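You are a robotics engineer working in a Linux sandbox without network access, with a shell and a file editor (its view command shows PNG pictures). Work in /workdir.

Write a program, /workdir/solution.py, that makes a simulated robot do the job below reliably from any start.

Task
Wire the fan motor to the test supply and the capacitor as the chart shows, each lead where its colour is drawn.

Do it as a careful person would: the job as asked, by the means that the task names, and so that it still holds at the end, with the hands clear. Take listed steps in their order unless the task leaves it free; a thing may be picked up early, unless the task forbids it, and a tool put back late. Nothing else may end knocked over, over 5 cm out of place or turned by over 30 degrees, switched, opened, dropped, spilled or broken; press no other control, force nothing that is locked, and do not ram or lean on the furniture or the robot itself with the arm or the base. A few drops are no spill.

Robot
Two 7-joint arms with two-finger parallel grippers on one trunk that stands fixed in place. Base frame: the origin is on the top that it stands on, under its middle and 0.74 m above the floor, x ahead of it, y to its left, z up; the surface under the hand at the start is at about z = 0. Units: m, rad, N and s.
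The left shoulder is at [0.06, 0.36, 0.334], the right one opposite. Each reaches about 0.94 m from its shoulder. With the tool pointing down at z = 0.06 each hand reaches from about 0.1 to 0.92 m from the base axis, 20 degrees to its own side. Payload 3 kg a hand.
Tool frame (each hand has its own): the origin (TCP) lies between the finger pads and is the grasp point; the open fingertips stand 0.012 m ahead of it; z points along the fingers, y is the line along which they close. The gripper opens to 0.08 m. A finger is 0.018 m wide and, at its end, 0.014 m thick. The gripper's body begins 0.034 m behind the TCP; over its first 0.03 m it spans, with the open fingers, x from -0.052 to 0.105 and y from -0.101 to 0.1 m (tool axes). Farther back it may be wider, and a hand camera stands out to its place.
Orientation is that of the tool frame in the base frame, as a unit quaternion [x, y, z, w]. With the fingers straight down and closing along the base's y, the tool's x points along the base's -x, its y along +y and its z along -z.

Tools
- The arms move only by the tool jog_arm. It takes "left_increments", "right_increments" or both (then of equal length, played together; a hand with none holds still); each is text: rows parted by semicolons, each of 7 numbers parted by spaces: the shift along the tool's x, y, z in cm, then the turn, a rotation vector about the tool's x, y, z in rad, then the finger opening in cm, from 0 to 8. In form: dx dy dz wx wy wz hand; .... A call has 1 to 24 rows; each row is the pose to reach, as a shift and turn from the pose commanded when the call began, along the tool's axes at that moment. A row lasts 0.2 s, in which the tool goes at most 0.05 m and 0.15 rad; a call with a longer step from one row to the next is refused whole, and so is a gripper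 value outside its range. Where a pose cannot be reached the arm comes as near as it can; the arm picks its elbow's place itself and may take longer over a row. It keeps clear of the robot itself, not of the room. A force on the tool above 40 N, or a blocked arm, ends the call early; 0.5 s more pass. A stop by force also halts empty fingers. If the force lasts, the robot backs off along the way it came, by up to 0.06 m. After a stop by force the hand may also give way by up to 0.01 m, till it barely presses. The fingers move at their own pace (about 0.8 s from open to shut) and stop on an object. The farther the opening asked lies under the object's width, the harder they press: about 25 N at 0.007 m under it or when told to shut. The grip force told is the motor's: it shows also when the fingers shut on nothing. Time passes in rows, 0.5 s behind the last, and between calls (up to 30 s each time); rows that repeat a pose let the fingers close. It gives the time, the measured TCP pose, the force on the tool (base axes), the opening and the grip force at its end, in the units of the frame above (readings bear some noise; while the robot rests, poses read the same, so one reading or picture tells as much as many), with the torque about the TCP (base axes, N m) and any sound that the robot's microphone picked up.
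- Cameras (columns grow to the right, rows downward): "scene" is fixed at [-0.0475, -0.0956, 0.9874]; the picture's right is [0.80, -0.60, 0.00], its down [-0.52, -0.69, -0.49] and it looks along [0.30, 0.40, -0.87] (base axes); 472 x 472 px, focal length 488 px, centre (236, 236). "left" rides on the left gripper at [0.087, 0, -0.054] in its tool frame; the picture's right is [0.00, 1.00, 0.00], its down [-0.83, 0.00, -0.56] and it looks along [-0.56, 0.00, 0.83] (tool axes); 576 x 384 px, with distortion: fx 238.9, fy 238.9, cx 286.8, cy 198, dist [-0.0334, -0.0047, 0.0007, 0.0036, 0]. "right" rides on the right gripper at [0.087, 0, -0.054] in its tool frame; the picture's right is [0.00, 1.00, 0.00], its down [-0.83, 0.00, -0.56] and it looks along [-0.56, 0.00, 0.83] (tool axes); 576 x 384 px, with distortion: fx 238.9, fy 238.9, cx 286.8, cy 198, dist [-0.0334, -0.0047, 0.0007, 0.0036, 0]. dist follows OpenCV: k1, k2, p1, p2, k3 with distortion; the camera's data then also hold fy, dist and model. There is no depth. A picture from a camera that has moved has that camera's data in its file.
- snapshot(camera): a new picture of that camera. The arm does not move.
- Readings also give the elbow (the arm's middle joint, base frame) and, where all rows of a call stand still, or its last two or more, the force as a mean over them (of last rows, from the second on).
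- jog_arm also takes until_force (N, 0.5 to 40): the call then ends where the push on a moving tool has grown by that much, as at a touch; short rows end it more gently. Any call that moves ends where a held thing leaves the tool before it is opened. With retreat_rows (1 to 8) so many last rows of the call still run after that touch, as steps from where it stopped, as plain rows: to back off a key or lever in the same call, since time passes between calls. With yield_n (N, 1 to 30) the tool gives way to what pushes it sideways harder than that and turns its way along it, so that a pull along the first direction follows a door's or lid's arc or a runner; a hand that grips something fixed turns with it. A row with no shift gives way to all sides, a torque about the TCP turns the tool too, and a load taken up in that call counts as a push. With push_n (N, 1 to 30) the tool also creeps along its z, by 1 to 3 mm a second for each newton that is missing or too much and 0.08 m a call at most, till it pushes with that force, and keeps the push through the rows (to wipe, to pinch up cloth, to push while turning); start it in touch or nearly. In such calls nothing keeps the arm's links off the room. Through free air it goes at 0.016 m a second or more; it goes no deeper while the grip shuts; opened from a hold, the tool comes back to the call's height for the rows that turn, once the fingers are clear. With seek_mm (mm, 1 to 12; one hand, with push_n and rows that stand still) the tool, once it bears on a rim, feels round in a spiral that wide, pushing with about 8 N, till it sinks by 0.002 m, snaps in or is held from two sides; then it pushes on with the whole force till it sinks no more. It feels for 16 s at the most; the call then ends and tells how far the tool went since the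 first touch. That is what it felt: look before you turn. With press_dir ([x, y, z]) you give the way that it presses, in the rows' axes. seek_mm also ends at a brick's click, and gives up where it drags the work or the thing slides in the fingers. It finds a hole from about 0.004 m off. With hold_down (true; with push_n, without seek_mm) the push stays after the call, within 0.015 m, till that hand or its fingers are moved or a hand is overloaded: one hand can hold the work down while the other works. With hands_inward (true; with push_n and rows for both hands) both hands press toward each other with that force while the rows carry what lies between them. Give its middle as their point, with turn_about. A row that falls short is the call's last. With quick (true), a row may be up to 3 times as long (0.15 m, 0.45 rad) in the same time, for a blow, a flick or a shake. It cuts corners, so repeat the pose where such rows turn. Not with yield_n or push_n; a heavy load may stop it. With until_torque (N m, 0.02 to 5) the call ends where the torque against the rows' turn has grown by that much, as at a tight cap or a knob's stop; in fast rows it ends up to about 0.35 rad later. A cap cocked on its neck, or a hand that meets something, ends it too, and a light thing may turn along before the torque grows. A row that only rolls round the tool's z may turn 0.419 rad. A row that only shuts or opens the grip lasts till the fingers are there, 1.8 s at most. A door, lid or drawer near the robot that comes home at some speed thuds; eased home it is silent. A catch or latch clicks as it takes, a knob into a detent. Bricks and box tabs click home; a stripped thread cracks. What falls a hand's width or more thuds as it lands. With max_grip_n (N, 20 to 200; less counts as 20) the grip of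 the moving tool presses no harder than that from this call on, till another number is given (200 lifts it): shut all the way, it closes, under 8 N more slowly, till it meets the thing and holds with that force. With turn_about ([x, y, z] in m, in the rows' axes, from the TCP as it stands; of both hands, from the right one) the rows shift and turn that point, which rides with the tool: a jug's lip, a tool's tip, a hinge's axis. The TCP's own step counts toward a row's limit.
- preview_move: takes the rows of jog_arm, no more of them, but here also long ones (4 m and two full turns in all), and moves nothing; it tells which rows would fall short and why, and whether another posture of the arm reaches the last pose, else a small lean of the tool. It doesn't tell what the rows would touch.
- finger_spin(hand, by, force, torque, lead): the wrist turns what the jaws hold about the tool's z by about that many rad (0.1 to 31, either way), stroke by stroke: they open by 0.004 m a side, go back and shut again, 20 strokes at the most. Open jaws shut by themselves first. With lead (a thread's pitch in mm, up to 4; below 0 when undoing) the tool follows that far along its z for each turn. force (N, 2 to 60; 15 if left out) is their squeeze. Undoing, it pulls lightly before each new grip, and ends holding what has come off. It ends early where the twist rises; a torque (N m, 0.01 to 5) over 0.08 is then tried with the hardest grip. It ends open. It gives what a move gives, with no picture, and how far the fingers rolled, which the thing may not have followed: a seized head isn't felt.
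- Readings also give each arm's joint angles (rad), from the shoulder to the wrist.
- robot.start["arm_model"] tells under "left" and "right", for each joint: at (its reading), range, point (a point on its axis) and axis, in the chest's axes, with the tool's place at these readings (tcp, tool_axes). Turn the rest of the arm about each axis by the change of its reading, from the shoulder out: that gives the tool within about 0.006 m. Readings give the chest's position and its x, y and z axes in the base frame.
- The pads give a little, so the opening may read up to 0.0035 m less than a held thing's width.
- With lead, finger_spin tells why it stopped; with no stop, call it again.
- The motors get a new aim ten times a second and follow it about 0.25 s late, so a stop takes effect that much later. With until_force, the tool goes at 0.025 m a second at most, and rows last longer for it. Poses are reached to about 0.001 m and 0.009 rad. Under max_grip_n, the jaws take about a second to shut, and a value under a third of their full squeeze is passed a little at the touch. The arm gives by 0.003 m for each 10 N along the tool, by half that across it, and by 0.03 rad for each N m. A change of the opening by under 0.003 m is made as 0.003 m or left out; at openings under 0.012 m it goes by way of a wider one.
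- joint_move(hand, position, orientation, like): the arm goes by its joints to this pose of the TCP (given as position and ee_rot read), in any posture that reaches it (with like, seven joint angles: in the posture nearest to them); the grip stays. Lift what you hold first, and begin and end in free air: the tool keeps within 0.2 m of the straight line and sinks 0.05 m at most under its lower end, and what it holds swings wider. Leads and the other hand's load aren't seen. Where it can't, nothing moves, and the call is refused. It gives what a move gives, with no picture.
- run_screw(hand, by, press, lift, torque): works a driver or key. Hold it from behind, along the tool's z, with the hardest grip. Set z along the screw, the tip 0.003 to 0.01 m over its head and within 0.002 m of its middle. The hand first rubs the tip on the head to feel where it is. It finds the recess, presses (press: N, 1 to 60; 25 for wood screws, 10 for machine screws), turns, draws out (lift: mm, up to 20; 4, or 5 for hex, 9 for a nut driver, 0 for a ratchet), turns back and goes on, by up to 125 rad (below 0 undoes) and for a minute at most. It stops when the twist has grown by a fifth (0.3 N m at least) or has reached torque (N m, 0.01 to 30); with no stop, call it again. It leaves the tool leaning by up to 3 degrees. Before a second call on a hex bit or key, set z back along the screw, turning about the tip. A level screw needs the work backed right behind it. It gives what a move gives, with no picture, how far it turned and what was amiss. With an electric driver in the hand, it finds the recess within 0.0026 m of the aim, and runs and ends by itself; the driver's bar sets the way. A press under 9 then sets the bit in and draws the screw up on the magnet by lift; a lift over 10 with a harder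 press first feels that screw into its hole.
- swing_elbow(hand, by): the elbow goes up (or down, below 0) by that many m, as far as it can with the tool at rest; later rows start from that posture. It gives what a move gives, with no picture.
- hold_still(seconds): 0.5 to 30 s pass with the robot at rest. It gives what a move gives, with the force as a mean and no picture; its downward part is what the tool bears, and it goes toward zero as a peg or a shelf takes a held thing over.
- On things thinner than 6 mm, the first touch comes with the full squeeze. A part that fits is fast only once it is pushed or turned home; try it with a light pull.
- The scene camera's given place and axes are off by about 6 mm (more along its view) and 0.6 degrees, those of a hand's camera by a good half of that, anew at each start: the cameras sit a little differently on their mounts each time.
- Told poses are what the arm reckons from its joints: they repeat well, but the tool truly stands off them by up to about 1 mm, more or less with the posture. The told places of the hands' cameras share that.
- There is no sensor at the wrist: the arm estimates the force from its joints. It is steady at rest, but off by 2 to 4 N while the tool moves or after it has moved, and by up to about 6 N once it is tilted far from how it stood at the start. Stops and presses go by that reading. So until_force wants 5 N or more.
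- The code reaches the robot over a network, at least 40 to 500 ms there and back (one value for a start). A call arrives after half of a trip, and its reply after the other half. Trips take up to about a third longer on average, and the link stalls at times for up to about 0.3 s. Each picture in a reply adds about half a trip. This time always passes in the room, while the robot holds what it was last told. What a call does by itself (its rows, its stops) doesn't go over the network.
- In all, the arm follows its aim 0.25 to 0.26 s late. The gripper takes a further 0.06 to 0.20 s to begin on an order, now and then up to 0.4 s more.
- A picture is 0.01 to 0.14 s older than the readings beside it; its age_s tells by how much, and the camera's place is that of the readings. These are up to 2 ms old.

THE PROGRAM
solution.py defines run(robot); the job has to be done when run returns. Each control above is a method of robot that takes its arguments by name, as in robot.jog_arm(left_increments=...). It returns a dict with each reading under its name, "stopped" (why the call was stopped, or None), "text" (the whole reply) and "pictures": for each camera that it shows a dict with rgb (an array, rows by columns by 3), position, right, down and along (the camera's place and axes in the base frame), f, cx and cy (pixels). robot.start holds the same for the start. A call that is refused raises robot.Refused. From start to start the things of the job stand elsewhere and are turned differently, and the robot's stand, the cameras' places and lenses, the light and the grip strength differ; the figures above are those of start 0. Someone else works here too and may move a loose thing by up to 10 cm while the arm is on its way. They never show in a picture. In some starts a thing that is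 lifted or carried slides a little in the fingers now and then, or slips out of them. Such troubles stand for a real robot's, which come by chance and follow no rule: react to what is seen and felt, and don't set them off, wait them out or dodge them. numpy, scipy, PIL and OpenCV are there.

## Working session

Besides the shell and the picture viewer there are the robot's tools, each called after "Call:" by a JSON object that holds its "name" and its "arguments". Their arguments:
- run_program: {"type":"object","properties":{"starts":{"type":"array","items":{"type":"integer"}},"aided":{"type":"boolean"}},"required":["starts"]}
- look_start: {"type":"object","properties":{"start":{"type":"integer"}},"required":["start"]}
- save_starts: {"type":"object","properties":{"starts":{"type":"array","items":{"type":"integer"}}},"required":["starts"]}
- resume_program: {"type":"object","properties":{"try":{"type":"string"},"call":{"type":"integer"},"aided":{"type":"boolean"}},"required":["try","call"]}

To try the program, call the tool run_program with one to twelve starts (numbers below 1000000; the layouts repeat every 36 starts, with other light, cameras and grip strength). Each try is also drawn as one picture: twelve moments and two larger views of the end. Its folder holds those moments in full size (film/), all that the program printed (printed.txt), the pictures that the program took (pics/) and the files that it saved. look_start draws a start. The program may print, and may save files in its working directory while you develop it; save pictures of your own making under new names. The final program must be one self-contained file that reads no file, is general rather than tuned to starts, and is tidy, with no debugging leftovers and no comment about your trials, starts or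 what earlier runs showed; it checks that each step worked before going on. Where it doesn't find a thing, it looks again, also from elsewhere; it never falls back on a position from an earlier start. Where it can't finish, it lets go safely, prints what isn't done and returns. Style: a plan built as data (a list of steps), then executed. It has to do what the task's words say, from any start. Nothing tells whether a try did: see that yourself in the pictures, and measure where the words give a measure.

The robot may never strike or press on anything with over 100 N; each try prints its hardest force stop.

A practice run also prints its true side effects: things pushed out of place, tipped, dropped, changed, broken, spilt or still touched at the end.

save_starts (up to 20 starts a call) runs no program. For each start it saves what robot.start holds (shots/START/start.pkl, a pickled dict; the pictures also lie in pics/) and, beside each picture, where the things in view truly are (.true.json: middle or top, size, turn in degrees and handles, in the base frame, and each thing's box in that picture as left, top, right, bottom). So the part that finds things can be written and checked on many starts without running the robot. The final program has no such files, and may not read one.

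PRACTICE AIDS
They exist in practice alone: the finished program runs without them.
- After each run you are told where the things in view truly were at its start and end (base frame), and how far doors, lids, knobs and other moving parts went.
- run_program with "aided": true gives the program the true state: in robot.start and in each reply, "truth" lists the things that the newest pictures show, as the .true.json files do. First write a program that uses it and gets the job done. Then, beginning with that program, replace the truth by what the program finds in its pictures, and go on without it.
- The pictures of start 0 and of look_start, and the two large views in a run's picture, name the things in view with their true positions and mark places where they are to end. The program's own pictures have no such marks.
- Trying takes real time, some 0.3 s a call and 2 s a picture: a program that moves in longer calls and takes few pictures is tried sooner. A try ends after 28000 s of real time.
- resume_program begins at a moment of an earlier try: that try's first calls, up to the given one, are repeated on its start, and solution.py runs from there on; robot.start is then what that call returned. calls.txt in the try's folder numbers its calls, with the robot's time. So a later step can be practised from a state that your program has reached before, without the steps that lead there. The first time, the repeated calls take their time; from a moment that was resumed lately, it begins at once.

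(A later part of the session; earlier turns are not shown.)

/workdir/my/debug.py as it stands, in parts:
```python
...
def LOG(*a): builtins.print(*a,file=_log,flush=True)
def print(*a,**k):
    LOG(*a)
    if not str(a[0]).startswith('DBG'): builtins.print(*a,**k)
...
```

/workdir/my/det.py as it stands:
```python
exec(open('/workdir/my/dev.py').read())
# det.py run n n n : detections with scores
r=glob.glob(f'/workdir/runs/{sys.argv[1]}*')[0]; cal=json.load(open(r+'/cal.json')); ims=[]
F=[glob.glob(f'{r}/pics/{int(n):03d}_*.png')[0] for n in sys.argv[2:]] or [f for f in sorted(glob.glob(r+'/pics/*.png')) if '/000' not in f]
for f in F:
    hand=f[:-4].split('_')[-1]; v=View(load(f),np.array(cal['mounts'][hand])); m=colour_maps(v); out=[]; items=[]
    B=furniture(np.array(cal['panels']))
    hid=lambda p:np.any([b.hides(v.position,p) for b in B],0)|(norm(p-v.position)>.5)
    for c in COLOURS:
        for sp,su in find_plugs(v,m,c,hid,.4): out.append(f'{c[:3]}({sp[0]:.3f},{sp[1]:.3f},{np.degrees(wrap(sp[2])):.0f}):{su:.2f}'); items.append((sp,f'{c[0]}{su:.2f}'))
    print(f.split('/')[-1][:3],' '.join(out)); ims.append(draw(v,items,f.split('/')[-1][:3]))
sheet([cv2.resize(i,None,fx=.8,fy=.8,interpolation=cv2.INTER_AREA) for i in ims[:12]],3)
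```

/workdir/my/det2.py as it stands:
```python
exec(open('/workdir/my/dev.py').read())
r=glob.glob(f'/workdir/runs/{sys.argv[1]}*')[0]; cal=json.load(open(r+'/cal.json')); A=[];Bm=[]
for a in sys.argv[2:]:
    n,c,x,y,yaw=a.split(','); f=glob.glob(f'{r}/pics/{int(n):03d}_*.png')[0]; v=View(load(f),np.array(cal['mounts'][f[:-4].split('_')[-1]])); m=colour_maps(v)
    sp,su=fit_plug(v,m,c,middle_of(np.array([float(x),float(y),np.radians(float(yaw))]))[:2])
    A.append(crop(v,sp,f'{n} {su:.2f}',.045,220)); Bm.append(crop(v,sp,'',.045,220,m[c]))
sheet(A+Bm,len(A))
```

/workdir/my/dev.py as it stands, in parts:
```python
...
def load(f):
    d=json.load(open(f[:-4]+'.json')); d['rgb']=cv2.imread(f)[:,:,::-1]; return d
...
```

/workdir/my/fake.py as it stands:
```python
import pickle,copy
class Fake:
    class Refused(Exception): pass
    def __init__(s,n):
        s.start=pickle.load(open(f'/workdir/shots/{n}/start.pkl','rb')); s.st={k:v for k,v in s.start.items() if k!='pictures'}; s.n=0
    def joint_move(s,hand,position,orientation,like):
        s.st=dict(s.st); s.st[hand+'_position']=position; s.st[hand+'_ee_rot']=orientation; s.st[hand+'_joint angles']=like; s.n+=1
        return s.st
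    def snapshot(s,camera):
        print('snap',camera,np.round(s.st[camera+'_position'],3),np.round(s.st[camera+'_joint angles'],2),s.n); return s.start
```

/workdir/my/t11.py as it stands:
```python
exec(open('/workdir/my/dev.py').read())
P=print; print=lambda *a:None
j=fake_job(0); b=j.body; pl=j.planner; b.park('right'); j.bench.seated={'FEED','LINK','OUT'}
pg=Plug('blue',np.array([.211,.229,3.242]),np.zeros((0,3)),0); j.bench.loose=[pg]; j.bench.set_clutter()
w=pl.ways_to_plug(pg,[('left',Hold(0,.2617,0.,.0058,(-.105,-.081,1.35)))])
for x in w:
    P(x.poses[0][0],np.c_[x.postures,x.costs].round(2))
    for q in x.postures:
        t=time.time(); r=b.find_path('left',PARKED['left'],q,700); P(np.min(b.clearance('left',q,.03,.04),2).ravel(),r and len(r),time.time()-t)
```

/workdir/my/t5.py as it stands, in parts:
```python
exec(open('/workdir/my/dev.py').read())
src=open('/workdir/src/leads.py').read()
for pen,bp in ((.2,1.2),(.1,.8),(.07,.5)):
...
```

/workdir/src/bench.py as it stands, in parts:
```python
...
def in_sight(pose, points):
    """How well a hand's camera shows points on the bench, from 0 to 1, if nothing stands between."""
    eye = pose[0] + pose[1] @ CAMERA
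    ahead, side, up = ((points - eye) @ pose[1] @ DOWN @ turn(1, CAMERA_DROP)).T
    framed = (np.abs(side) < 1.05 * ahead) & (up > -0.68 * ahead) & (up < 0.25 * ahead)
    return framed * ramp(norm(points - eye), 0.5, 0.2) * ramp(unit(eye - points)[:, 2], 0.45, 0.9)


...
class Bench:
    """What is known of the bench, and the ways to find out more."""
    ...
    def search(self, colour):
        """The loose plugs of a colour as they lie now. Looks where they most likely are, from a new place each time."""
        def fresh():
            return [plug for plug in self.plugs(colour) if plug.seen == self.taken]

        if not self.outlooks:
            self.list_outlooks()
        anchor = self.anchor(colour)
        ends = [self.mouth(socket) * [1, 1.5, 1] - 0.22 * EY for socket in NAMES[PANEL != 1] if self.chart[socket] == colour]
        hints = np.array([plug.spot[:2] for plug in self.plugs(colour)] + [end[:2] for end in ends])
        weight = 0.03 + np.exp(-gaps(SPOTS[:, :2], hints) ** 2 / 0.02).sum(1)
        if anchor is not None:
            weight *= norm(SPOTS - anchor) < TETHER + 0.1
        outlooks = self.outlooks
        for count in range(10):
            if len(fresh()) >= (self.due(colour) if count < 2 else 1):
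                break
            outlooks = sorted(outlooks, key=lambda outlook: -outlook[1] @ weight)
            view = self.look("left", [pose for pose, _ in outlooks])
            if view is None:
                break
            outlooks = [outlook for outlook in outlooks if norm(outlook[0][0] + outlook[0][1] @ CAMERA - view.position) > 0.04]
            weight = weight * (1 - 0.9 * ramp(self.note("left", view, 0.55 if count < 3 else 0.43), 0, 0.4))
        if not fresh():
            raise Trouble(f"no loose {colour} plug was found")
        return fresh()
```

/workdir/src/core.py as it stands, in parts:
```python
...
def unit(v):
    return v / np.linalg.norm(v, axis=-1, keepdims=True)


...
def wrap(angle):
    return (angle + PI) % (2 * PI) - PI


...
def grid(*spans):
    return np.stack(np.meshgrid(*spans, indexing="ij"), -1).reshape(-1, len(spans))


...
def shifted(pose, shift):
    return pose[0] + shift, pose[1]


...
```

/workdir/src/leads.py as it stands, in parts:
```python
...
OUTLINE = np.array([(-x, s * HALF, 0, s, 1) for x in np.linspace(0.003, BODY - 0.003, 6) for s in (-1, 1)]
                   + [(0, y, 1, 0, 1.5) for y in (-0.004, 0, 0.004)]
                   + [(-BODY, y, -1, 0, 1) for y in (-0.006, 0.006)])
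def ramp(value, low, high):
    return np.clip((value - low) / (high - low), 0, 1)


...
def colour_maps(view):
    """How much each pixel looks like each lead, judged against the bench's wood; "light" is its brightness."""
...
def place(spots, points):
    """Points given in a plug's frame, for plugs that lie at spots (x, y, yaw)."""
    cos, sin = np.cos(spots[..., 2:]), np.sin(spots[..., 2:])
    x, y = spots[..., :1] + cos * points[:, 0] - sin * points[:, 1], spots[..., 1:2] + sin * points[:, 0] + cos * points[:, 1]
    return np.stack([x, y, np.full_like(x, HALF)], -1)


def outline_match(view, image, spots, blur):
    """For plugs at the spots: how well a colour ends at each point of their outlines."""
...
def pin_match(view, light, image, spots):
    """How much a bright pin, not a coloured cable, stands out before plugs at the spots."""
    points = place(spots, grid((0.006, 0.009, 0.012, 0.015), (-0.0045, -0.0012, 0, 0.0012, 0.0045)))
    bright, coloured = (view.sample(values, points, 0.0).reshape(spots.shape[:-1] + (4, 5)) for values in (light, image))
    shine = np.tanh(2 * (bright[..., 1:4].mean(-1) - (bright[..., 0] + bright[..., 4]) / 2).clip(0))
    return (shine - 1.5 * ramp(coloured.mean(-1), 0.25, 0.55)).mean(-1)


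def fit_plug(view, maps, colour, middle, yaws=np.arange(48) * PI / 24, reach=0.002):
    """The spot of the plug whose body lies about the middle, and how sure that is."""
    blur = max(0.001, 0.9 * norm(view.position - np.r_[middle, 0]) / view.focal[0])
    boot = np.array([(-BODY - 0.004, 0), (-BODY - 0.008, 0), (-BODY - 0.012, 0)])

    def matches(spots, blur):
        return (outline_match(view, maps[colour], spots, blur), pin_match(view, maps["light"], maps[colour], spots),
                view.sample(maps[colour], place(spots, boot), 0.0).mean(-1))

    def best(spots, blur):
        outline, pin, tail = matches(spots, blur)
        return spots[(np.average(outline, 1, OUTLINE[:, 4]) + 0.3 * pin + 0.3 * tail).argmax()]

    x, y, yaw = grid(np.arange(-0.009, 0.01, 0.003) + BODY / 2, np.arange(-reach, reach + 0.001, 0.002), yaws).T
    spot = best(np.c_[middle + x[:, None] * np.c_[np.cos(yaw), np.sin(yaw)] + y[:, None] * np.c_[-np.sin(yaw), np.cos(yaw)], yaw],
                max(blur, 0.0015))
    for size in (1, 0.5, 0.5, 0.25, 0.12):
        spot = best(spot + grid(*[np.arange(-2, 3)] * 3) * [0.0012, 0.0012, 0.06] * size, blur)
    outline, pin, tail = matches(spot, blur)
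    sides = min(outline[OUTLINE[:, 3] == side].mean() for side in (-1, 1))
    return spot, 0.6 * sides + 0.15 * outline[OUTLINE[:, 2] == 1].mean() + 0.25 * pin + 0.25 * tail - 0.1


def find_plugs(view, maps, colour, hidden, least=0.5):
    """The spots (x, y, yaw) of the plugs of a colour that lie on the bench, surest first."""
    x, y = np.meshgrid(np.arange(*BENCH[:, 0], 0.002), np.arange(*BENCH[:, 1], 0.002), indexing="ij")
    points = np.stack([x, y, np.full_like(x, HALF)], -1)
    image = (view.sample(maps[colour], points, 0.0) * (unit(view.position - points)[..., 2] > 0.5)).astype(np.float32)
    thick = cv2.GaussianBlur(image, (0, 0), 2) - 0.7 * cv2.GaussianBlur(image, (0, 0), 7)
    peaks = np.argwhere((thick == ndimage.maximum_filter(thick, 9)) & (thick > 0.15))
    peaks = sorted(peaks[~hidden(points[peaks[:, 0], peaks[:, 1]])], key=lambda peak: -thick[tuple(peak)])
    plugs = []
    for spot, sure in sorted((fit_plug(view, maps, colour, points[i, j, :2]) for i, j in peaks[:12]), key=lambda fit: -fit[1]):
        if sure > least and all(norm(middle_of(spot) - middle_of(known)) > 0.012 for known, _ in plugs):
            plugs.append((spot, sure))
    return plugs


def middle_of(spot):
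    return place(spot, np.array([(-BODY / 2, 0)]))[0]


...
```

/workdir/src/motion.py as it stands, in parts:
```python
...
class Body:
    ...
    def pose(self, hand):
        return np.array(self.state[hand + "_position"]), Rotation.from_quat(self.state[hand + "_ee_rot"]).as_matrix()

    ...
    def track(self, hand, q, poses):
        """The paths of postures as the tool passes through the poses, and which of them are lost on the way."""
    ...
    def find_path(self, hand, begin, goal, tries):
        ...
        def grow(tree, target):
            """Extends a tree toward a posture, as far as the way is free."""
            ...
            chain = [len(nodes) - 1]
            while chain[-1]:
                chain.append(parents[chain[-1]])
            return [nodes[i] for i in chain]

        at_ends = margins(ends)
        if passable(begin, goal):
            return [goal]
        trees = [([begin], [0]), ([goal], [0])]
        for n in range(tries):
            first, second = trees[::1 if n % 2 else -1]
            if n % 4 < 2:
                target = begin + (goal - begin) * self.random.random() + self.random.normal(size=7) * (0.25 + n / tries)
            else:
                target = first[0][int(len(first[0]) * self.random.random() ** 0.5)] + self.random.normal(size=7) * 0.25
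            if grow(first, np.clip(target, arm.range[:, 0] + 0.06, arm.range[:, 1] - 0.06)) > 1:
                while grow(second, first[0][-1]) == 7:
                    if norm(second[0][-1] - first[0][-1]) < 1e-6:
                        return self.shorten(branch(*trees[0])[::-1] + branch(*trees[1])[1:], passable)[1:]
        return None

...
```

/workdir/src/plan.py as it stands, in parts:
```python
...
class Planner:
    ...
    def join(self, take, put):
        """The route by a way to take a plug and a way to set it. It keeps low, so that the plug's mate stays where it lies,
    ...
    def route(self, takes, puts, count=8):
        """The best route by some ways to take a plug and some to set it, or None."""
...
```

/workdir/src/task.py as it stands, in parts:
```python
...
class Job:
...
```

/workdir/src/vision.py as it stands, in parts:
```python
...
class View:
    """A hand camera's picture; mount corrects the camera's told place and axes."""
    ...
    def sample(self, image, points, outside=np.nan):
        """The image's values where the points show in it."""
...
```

```bash
cd /workdir && cat > my/t12.py <<'E'
exec(open('/workdir/my/dev.py').read())
r='runs/021_start0'; cal=json.load(open(r+'/cal.json'))
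for n,c,sp in((139,'yellow',(.136,.031,.21)),(139,'yellow',(.096,.023,-2.88)),(348,'red',(.249,.805,2.88)),(348,'red',(.28,.804,.27))):
    v=View(load(f'{r}/pics/{n}_left.png'),np.array(cal['mounts']['left'])); m=colour_maps(v); sp=np.array(sp)
    print(n,v.position,unit(v.position-middle_of(sp))[2],outline_match(v,m[c],sp,.001).round(1),pin_match(v,m['light'],m[c],sp), fit_plug(v,m,c,middle_of(sp)[:2],sp[2]+np.arange(-3,4)*.12,.014))
    print(v.sample(m[c],place(sp,grid((0.006, 0.009, 0.012, 0.015), (-0.0045, -0.0012, 0, 0.0012, 0.0045)))).round(1))
E
python my/t12.py; python my/det2.py 021 139,yellow,.136,.031,12 139,yellow,.096,.023,-165
```

```text
139 [0.2341 0.0543 0.0803] 0.5403332689144886 [ 1.   0.7  1.   0.5  1.   0.6  1.   0.8  1.   0.9  0.9  1.   0.   0.1  0.  -0.   0.1] -0.15293108 (array([0.129 , 0.0344, 0.4722]), np.float32(0.53124714))
[0.  0.  0.7 1.  0.4 0.  0.  0.6 1.  0.3 0.  0.  0.6 1.  0.3 0.  0.  0.7 1.  0.2]
139 [0.2341 0.0543 0.0803] 0.5002987611225598 [0.2 0.7 0.4 0.5 0.6 0.5 0.6 0.4 0.7 0.5 0.6 0.4 0.4 0.7 0.7 0.  1. ] -1.0657368 (array([ 0.0875,  0.0184, -2.8572]), np.float32(0.7052716))
[1.  1.  1.  1.  1.  1.  1.  1.  1.  1.  0.8 1.  1.  1.  1.  0.3 0.5 0.2 0.4 0.4]
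348 [0.0947 0.8454 0.1203] 0.5485517782987742 [ 0.8  0.5  0.6  0.9  0.7  0.9  0.8  0.9  0.9  0.8  0.9  0.   0.   0.   0.7 -0.   0. ] 0.12882917 (array([0.2487, 0.8055, 2.8794]), np.float32(0.5767743))
[0.  0.  0.1 0.4 1.  0.  0.  0.  0.  0.8 0.  0.  0.  0.  0.  0.  0.  0.  0.  0. ]
348 [0.0947 0.8454 0.1203] 0.5395299054703274 [ 0.2  0.   0.4  0.   0.8  0.   0.9  0.   0.1  0.2  0.   0.5  0.   0.5  0.   0.  -0.2] 0.006547439 (array([0.2674, 0.8103, 0.4578]), np.float32(0.27261776))
[0.6 0.  0.  0.  0.  0.2 0.  0.  0.  0.  0.  0.  0.  0.  0.  0.  0.  0.  0.  0. ]
```

```bash
cd /workdir && python - <<'E'
s=open('src/leads.py').read()
s=s.replace("(unit(view.position - points)[..., 2] > 0.5)","(unit(view.position - points)[..., 2] > 0.58)")
s=s.replace("0.6 * sides + 0.15 * outline[OUTLINE[:, 2] == 1].mean() + 0.25 * pin + 0.25 * tail - 0.1","0.5 * sides + 0.25 * (outline[OUTLINE[:, 2] == 1].mean() + pin + tail) - 0.1")
open('src/leads.py','w').write(s)
s=open('src/bench.py').read()
s=s.replace("ramp(unit(eye - points)[:, 2], 0.45, 0.9)","ramp(unit(eye - points)[:, 2], 0.55, 0.9)")
open('src/bench.py','w').write(s)
s=open('src/motion.py').read()
s=s.replace('''        trees = [([begin], [0]), ([goal], [0])]
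''','''        trees = [([begin], [0]), ([goal], [0])]
        for tree, end in zip(trees, ends):
            for q in self.track(hand, end[None], [shifted(arm.pose(end), 0.03 * i * EZ) for i in (1, 2, 3)])[0][0]:
                grow(tree, q)
''')
open('src/motion.py','w').write(s)
E
cat >> my/debug.py <<'E'
import pickle
_pic=Bench.picture; _count=[0]
def _picture(self,hand):
    r=self.body.robot.snapshot(camera=hand); _count[0]+=1
    if self.panels is not None:
        pickle.dump(dict(hand=hand,pic=r['pictures'][hand],truth=r.get('truth'),state={k:v for k,v in self.body.state.items() if k not in('pictures','truth')},seated=set(self.seated),loose=[tuple(p) for p in self.loose],taken=self.taken,mounts=self.mounts,panels=self.panels,resting=self.body.resting),open(f'snap{_count[0]:02d}.pkl','wb'))
    return View(r['pictures'][hand],self.mounts[hand])
Bench.picture=_picture
_note=Bench.note
def _n(self,hand,view,least=0.55):
    o=_note(self,hand,view,least); LOG('DBG note',_count[0],' '.join(f'{p.colour[:3]}({p.spot[0]:.3f},{p.spot[1]:.3f},{np.degrees(wrap(p.spot[2])):.0f}){len(p.cable)}' for p in self.loose if p.seen==self.taken)); return o
Bench.note=_n
_take=Job.take
def _t(self,route):
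    w=route.take; h=w.hold; p=route.put.plug; f=lambda s:f'({s[0]:.3f},{s[1]:.3f},{np.degrees(wrap(s[2])):.0f})'
    LOG(f"GO {w.plug.colour}{f(w.plug.spot)} {w.hand[0]}{h.flip}/{np.degrees(h.pitch):.0f}",'cable%.0f'%(100*np.hypot(*h.site[:2])) if h.site else 'skew' if w.opening==WIDE else '','->',f(p.spot) if p else 'socket',f"cost {route.cost:.1f} t {self.body.state['time_s']:.0f} snap {_count[0]}")
    return _take(self,route)
Job.take=_t
E
sed -i '/print("DBG GO"/d' src/task.py
cat > my/lg.sh <<'E'
#!/bin/bash
# compact log
for d in /workdir/runs/$1*; do echo "== $d"; grep -v "DBG   route\|DBG sweep\|DBG refused\|DBG note\|swing off\|inhand\|DBG aim\|^panels" $d/log.txt | sed 's/DBG //;s/\(True\|False\) .*/\1/' | cut -c1-${2:-150}; done
E
chmod +x my/lg.sh; python my/t11.py | tail -4;  python my/det.py 021 43 54 83 134 139 205 225 257 285 288 332 348 358 362 | sed 's/bla([^)]*):0.4[0-9]//g'; OMP_NUM_THREADS=1 python my/t2.py 0 8 16 31| cut -c1-3,17-
```

```text
[0.0467 0.0036] 5 0.8157873153686523
[0.0467 0.0036] 5 1.246147871017456
[0.0467 0.0036] 6 1.5912489891052246
[0.0387 0.0036] None 1.3603405952453613
043 bla(0.247,0.204,-81):0.50  yel(0.168,0.086,68):1.07 yel(0.119,0.107,69):1.01 blu(0.170,0.223,127):1.02 blu(0.211,0.253,129):0.96
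054 yel(0.122,0.109,67):0.93 yel(0.170,0.089,66):0.85
083 yel(0.148,0.233,-27):0.76 yel(0.242,0.281,7):0.45 blu(0.171,0.223,128):0.87 blu(0.212,0.253,128):0.87 blu(0.254,0.180,-157):0.40
134 yel(0.096,0.023,-165):1.05
139 yel(0.152,0.042,29):0.40
205   yel(0.247,0.253,-3):0.74 yel(0.247,0.512,4):0.71 yel(0.158,0.423,143):0.54 yel(0.188,0.251,179):0.47 blu(0.170,0.222,127):0.91 blu(0.214,0.251,128):0.66
225 blu(0.155,0.164,113):1.05 blu(0.219,0.183,104):1.03
257 blu(0.206,0.225,-162):0.43
285 red(0.258,0.746,-80):0.94 red(0.310,0.753,-80):0.86 bla(0.039,0.604,-107):0.99 
288 bla(0.039,0.604,-107):1.10  
332 red(0.308,0.758,4):0.94
348 
358 red(0.280,0.804,16):1.01 red(0.229,0.635,167):0.43
362 red(0.281,0.804,15):1.12 red(0.248,0.621,0):0.71 bla(0.309,0.838,-163):0.54 
 0   r0/10R:10     l1/-15m5:1    l0/15Fc7:7    --0           ?             ?             l1/35F:1      l0/10:4       9
 8   l1/12F:10     l1/20:7       l0/10F:4      l1/6:9        l1/35F:4      l0/-20m5:7    l1/20F:1      l0/10:4       14
16   l0/10F:5      r0/20m22:5    l0/10F:5      l1/6:12       l1/35F:3      l1/20:3       l1/35F:1      l0/10:5       16
31   l0/10F:5      l1/35:11      r0/10F:6      l1/20m4:1     ?             ?             l1/35F:1      l0/18:5       11
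```

```bash
cd /workdir && sed -i 's/least=0.55/least=0.6/; s/0.55 if count < 3 else 0.43/0.6 if count < 3 else 0.48/' src/bench.py my/debug.py
```

```text
(no output)
```

Call:
{"name": "run_program", "arguments": {"starts": [5,8,19], "aided": true}}

```text
start 5: the program ran to its end; ended at 642 s after 296 calls; force stops 1, the hardest at 61 N; side effects: rt yellow lead is still touched; picture: runs/022_start5/film.png
truly, at the start (base frame, m): black patch lead middle [0.111, 0.849, 0.003]; black plug middle [0.102, 0.735, 0.007], turned -171.0 degrees; black plug middle [0.154, 0.744, 0.007], turned -171.0 degrees; red patch lead middle [0.399, 0.865, 0.003]; red plug middle [0.39, 0.751, 0.007], turned -171.0 degrees; red plug middle [0.442, 0.759, 0.007], turned -171.0 degrees; blue patch lead middle [0.264, -0.008, 0.003]; blue plug middle [0.3, 0.1, 0.007], turned -32.0 degrees; blue plug middle [0.344, 0.073, 0.007], turned -32.0 degrees
truly, at the end (base frame, m): black patch lead middle [0.141, 0.593, 0.02]; black plug middle [0.248, 0.55, 0.042], turned -90.0 degrees; black plug middle [0.248, 0.625, 0.042], turned -90.0 degrees; red patch lead middle [0.16, 0.587, 0.027]; red plug middle [0.248, 0.665, 0.042], turned -90.0 degrees; red plug middle [0.248, 0.51, 0.042], turned -90.0 degrees; yellow patch lead middle [0.181, 0.345, 0.052]; yellow plug middle [0.248, 0.245, 0.042], turned -90.0 degrees; yellow plug middle [0.248, 0.47, 0.042], turned -90.0 degrees; blue patch lead middle [0.177, 0.312, 0.033]; blue plug middle [0.248, 0.43, 0.042], turned -90.0 degrees
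the left hand was held up on its way
the left arm was stopped: stopped (left hand): the arm was blocked (arm near the robot's body); the commanded pose is now the measured one

start 8: the program crashed; ended at 2061 s after 998 calls; force stops 818, the hardest at 418 N; side effects: rt black lead is still touched; rt yellow lead is still touched; rt blue lead is still touched; picture: runs/022_start8/film.png
truly, at the start (base frame, m): black patch lead middle [0.199, 0.724, 0.003]; black plug middle [0.127, 0.636, 0.007], turned 154.0 degrees; black plug middle [0.173, 0.613, 0.007], turned 154.0 degrees; red patch lead middle [0.332, 0.898, 0.003]; red plug middle [0.311, 0.786, 0.007], turned -178.0 degrees; red plug middle [0.363, 0.788, 0.007], turned -178.0 degrees; yellow patch lead middle [0.241, -0.013, 0.003]; yellow plug middle [0.161, 0.067, 0.007], turned 32.0 degrees; yellow plug middle [0.205, 0.095, 0.007], turned 32.0 degrees; blue patch lead middle [0.368, -0.001, 0.003]; blue plug middle [0.329, 0.106, 0.007], turned 7.0 degrees; blue plug middle [0.381, 0.112, 0.007], turned 7.0 degrees
truly, at the end (base frame, m): black patch lead middle [0.238, 0.653, 0.078]; black plug middle [0.248, 0.625, 0.042], turned 85.0 degrees; black plug middle [0.248, 0.55, 0.042], turned -92.0 degrees; red patch lead middle [0.332, 0.898, 0.003]; red plug middle [0.311, 0.786, 0.007], turned -178.0 degrees; red plug middle [0.363, 0.788, 0.007], turned -178.0 degrees; yellow patch lead middle [0.181, 0.347, 0.059]; yellow plug middle [0.248, 0.245, 0.042], turned -90.0 degrees; yellow plug middle [0.248, 0.47, 0.042], turned -90.0 degrees; blue patch lead middle [0.179, 0.312, 0.039]; blue plug middle [0.247, 0.205, 0.042], turned -90.0 degrees;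 blue plug middle [0.248, 0.43, 0.042], turned -90.0 degrees
readings are from after the stop); the commanded pose is now the measured one
the left arm was stopped: stopped (left hand): the force on the tool passed its limit at 49 N (the readings are from after the stop); the commanded pose is now the measured one
the left arm was stopped: stopped (left hand): the force on the tool passed its limit at 48 N (the readings are from after the stop); the commanded pose is now the measured one
the left arm was stopped: stopped (left hand): the force on the tool passed its limit at 65 N (the readings are from after the stop); the commanded pose is now the measured one
the left arm was stopped: stopped (left hand): the force on the tool passed its limit at 49 N (the readings are from after the stop); the commanded pose is now the measured one
the left arm was stopped: stopped (left hand): the force on the tool passed its limit at 67 N (the readings are from after the stop); the commanded pose is now the measured one
the left arm was stopped: stopped (left hand): the force on the tool passed its limit at 48 N (the readings are from after the stop); the commanded pose is now the measured one
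the left arm was stopped: stopped (left hand): the force on the tool passed its limit at 48 N (the readings are from after the stop); the commanded pose is now the measured one
the left arm was stopped: stopped (left hand): the force on the tool passed its limit at 54 N (the readings are from after the stop); the commanded pose is now the measured one
the left arm was stopped: stopped (left hand): the force on the tool passed its limit at 52 N (the readings are from after the stop); the commanded pose is now the measured one
the left arm was stopped: stopped (left hand): the force on the tool passed its limit at 41 N (the readings are from after the stop); the commanded pose is now the measured one
no loose red plug was found
no plug is in MAIN
Traceback (most recent call last):
  File "src/task", line 154, in run
  File "src/motion", line 255, in park
  File "src/motion", line 234, in travel
  File "src/motion", line 219, in swing
<run_path>.Trouble: the left arm was stopped: stopped (left hand): the force on the tool passed its limit at 49 N (the readings are from after the stop); the commanded pose is now the measured one

start 19: the program ran to its end; ended at 1039 s after 380 calls; force stops 0; side effects: rt blue lead is still touched; picture: runs/022_start19/film.png
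truly, at the start (base frame, m): black patch lead middle [0.201, 0.9, 0.003]; black plug middle [0.175, 0.79, 0.007], turned 180.0 degrees; black plug middle [0.227, 0.789, 0.007], turned 180.0 degrees; red patch lead middle [0.318, 0.888, 0.003]; red plug middle [0.287, 0.778, 0.007], turned 178.0 degrees; red plug middle [0.339, 0.776, 0.007], turned 178.0 degrees; yellow patch lead middle [0.119, 0.148, 0.003]; yellow plug middle [0.159, 0.254, 0.007], turned -34.0 degrees; yellow plug middle [0.202, 0.226, 0.007], turned -34.0 degrees; blue patch lead middle [0.385, -0.01, 0.003]; blue plug middle [0.366, 0.102, 0.007], turned -4.0 degrees; blue plug middle [0.418, 0.098, 0.007], turned -4.0 degrees
truly, at the end (base frame, m): black patch lead middle [0.149, 0.585, 0.022]; black plug middle [0.248, 0.625, 0.042], turned -90.0 degrees; black plug middle [0.248, 0.55, 0.042], turned -90.0 degrees; red patch lead middle [0.159, 0.586, 0.03]; red plug middle [0.248, 0.51, 0.042], turned -90.0 degrees; yellow patch lead middle [0.182, 0.357, 0.04]; yellow plug middle [0.248, 0.47, 0.042], turned -89.0 degrees; blue patch lead middle [0.169, 0.29, 0.026]; blue plug middle [0.233, 0.407, 0.007], turned 46.0 degrees
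the fingers did not get down to the yellow lead
the fingers did not get down to the yellow lead
the left hand was held up on its way
the left hand was held up on its way
the left hand was held up on its way
the left hand was held up on its way
the left arm was stopped: stopped (left hand): the arm was blocked (arm near the robot's body); the commanded pose is now the measured one
no way START 2 [([0.243, 0.415, 0.778], 14)]
no plug is in START
```

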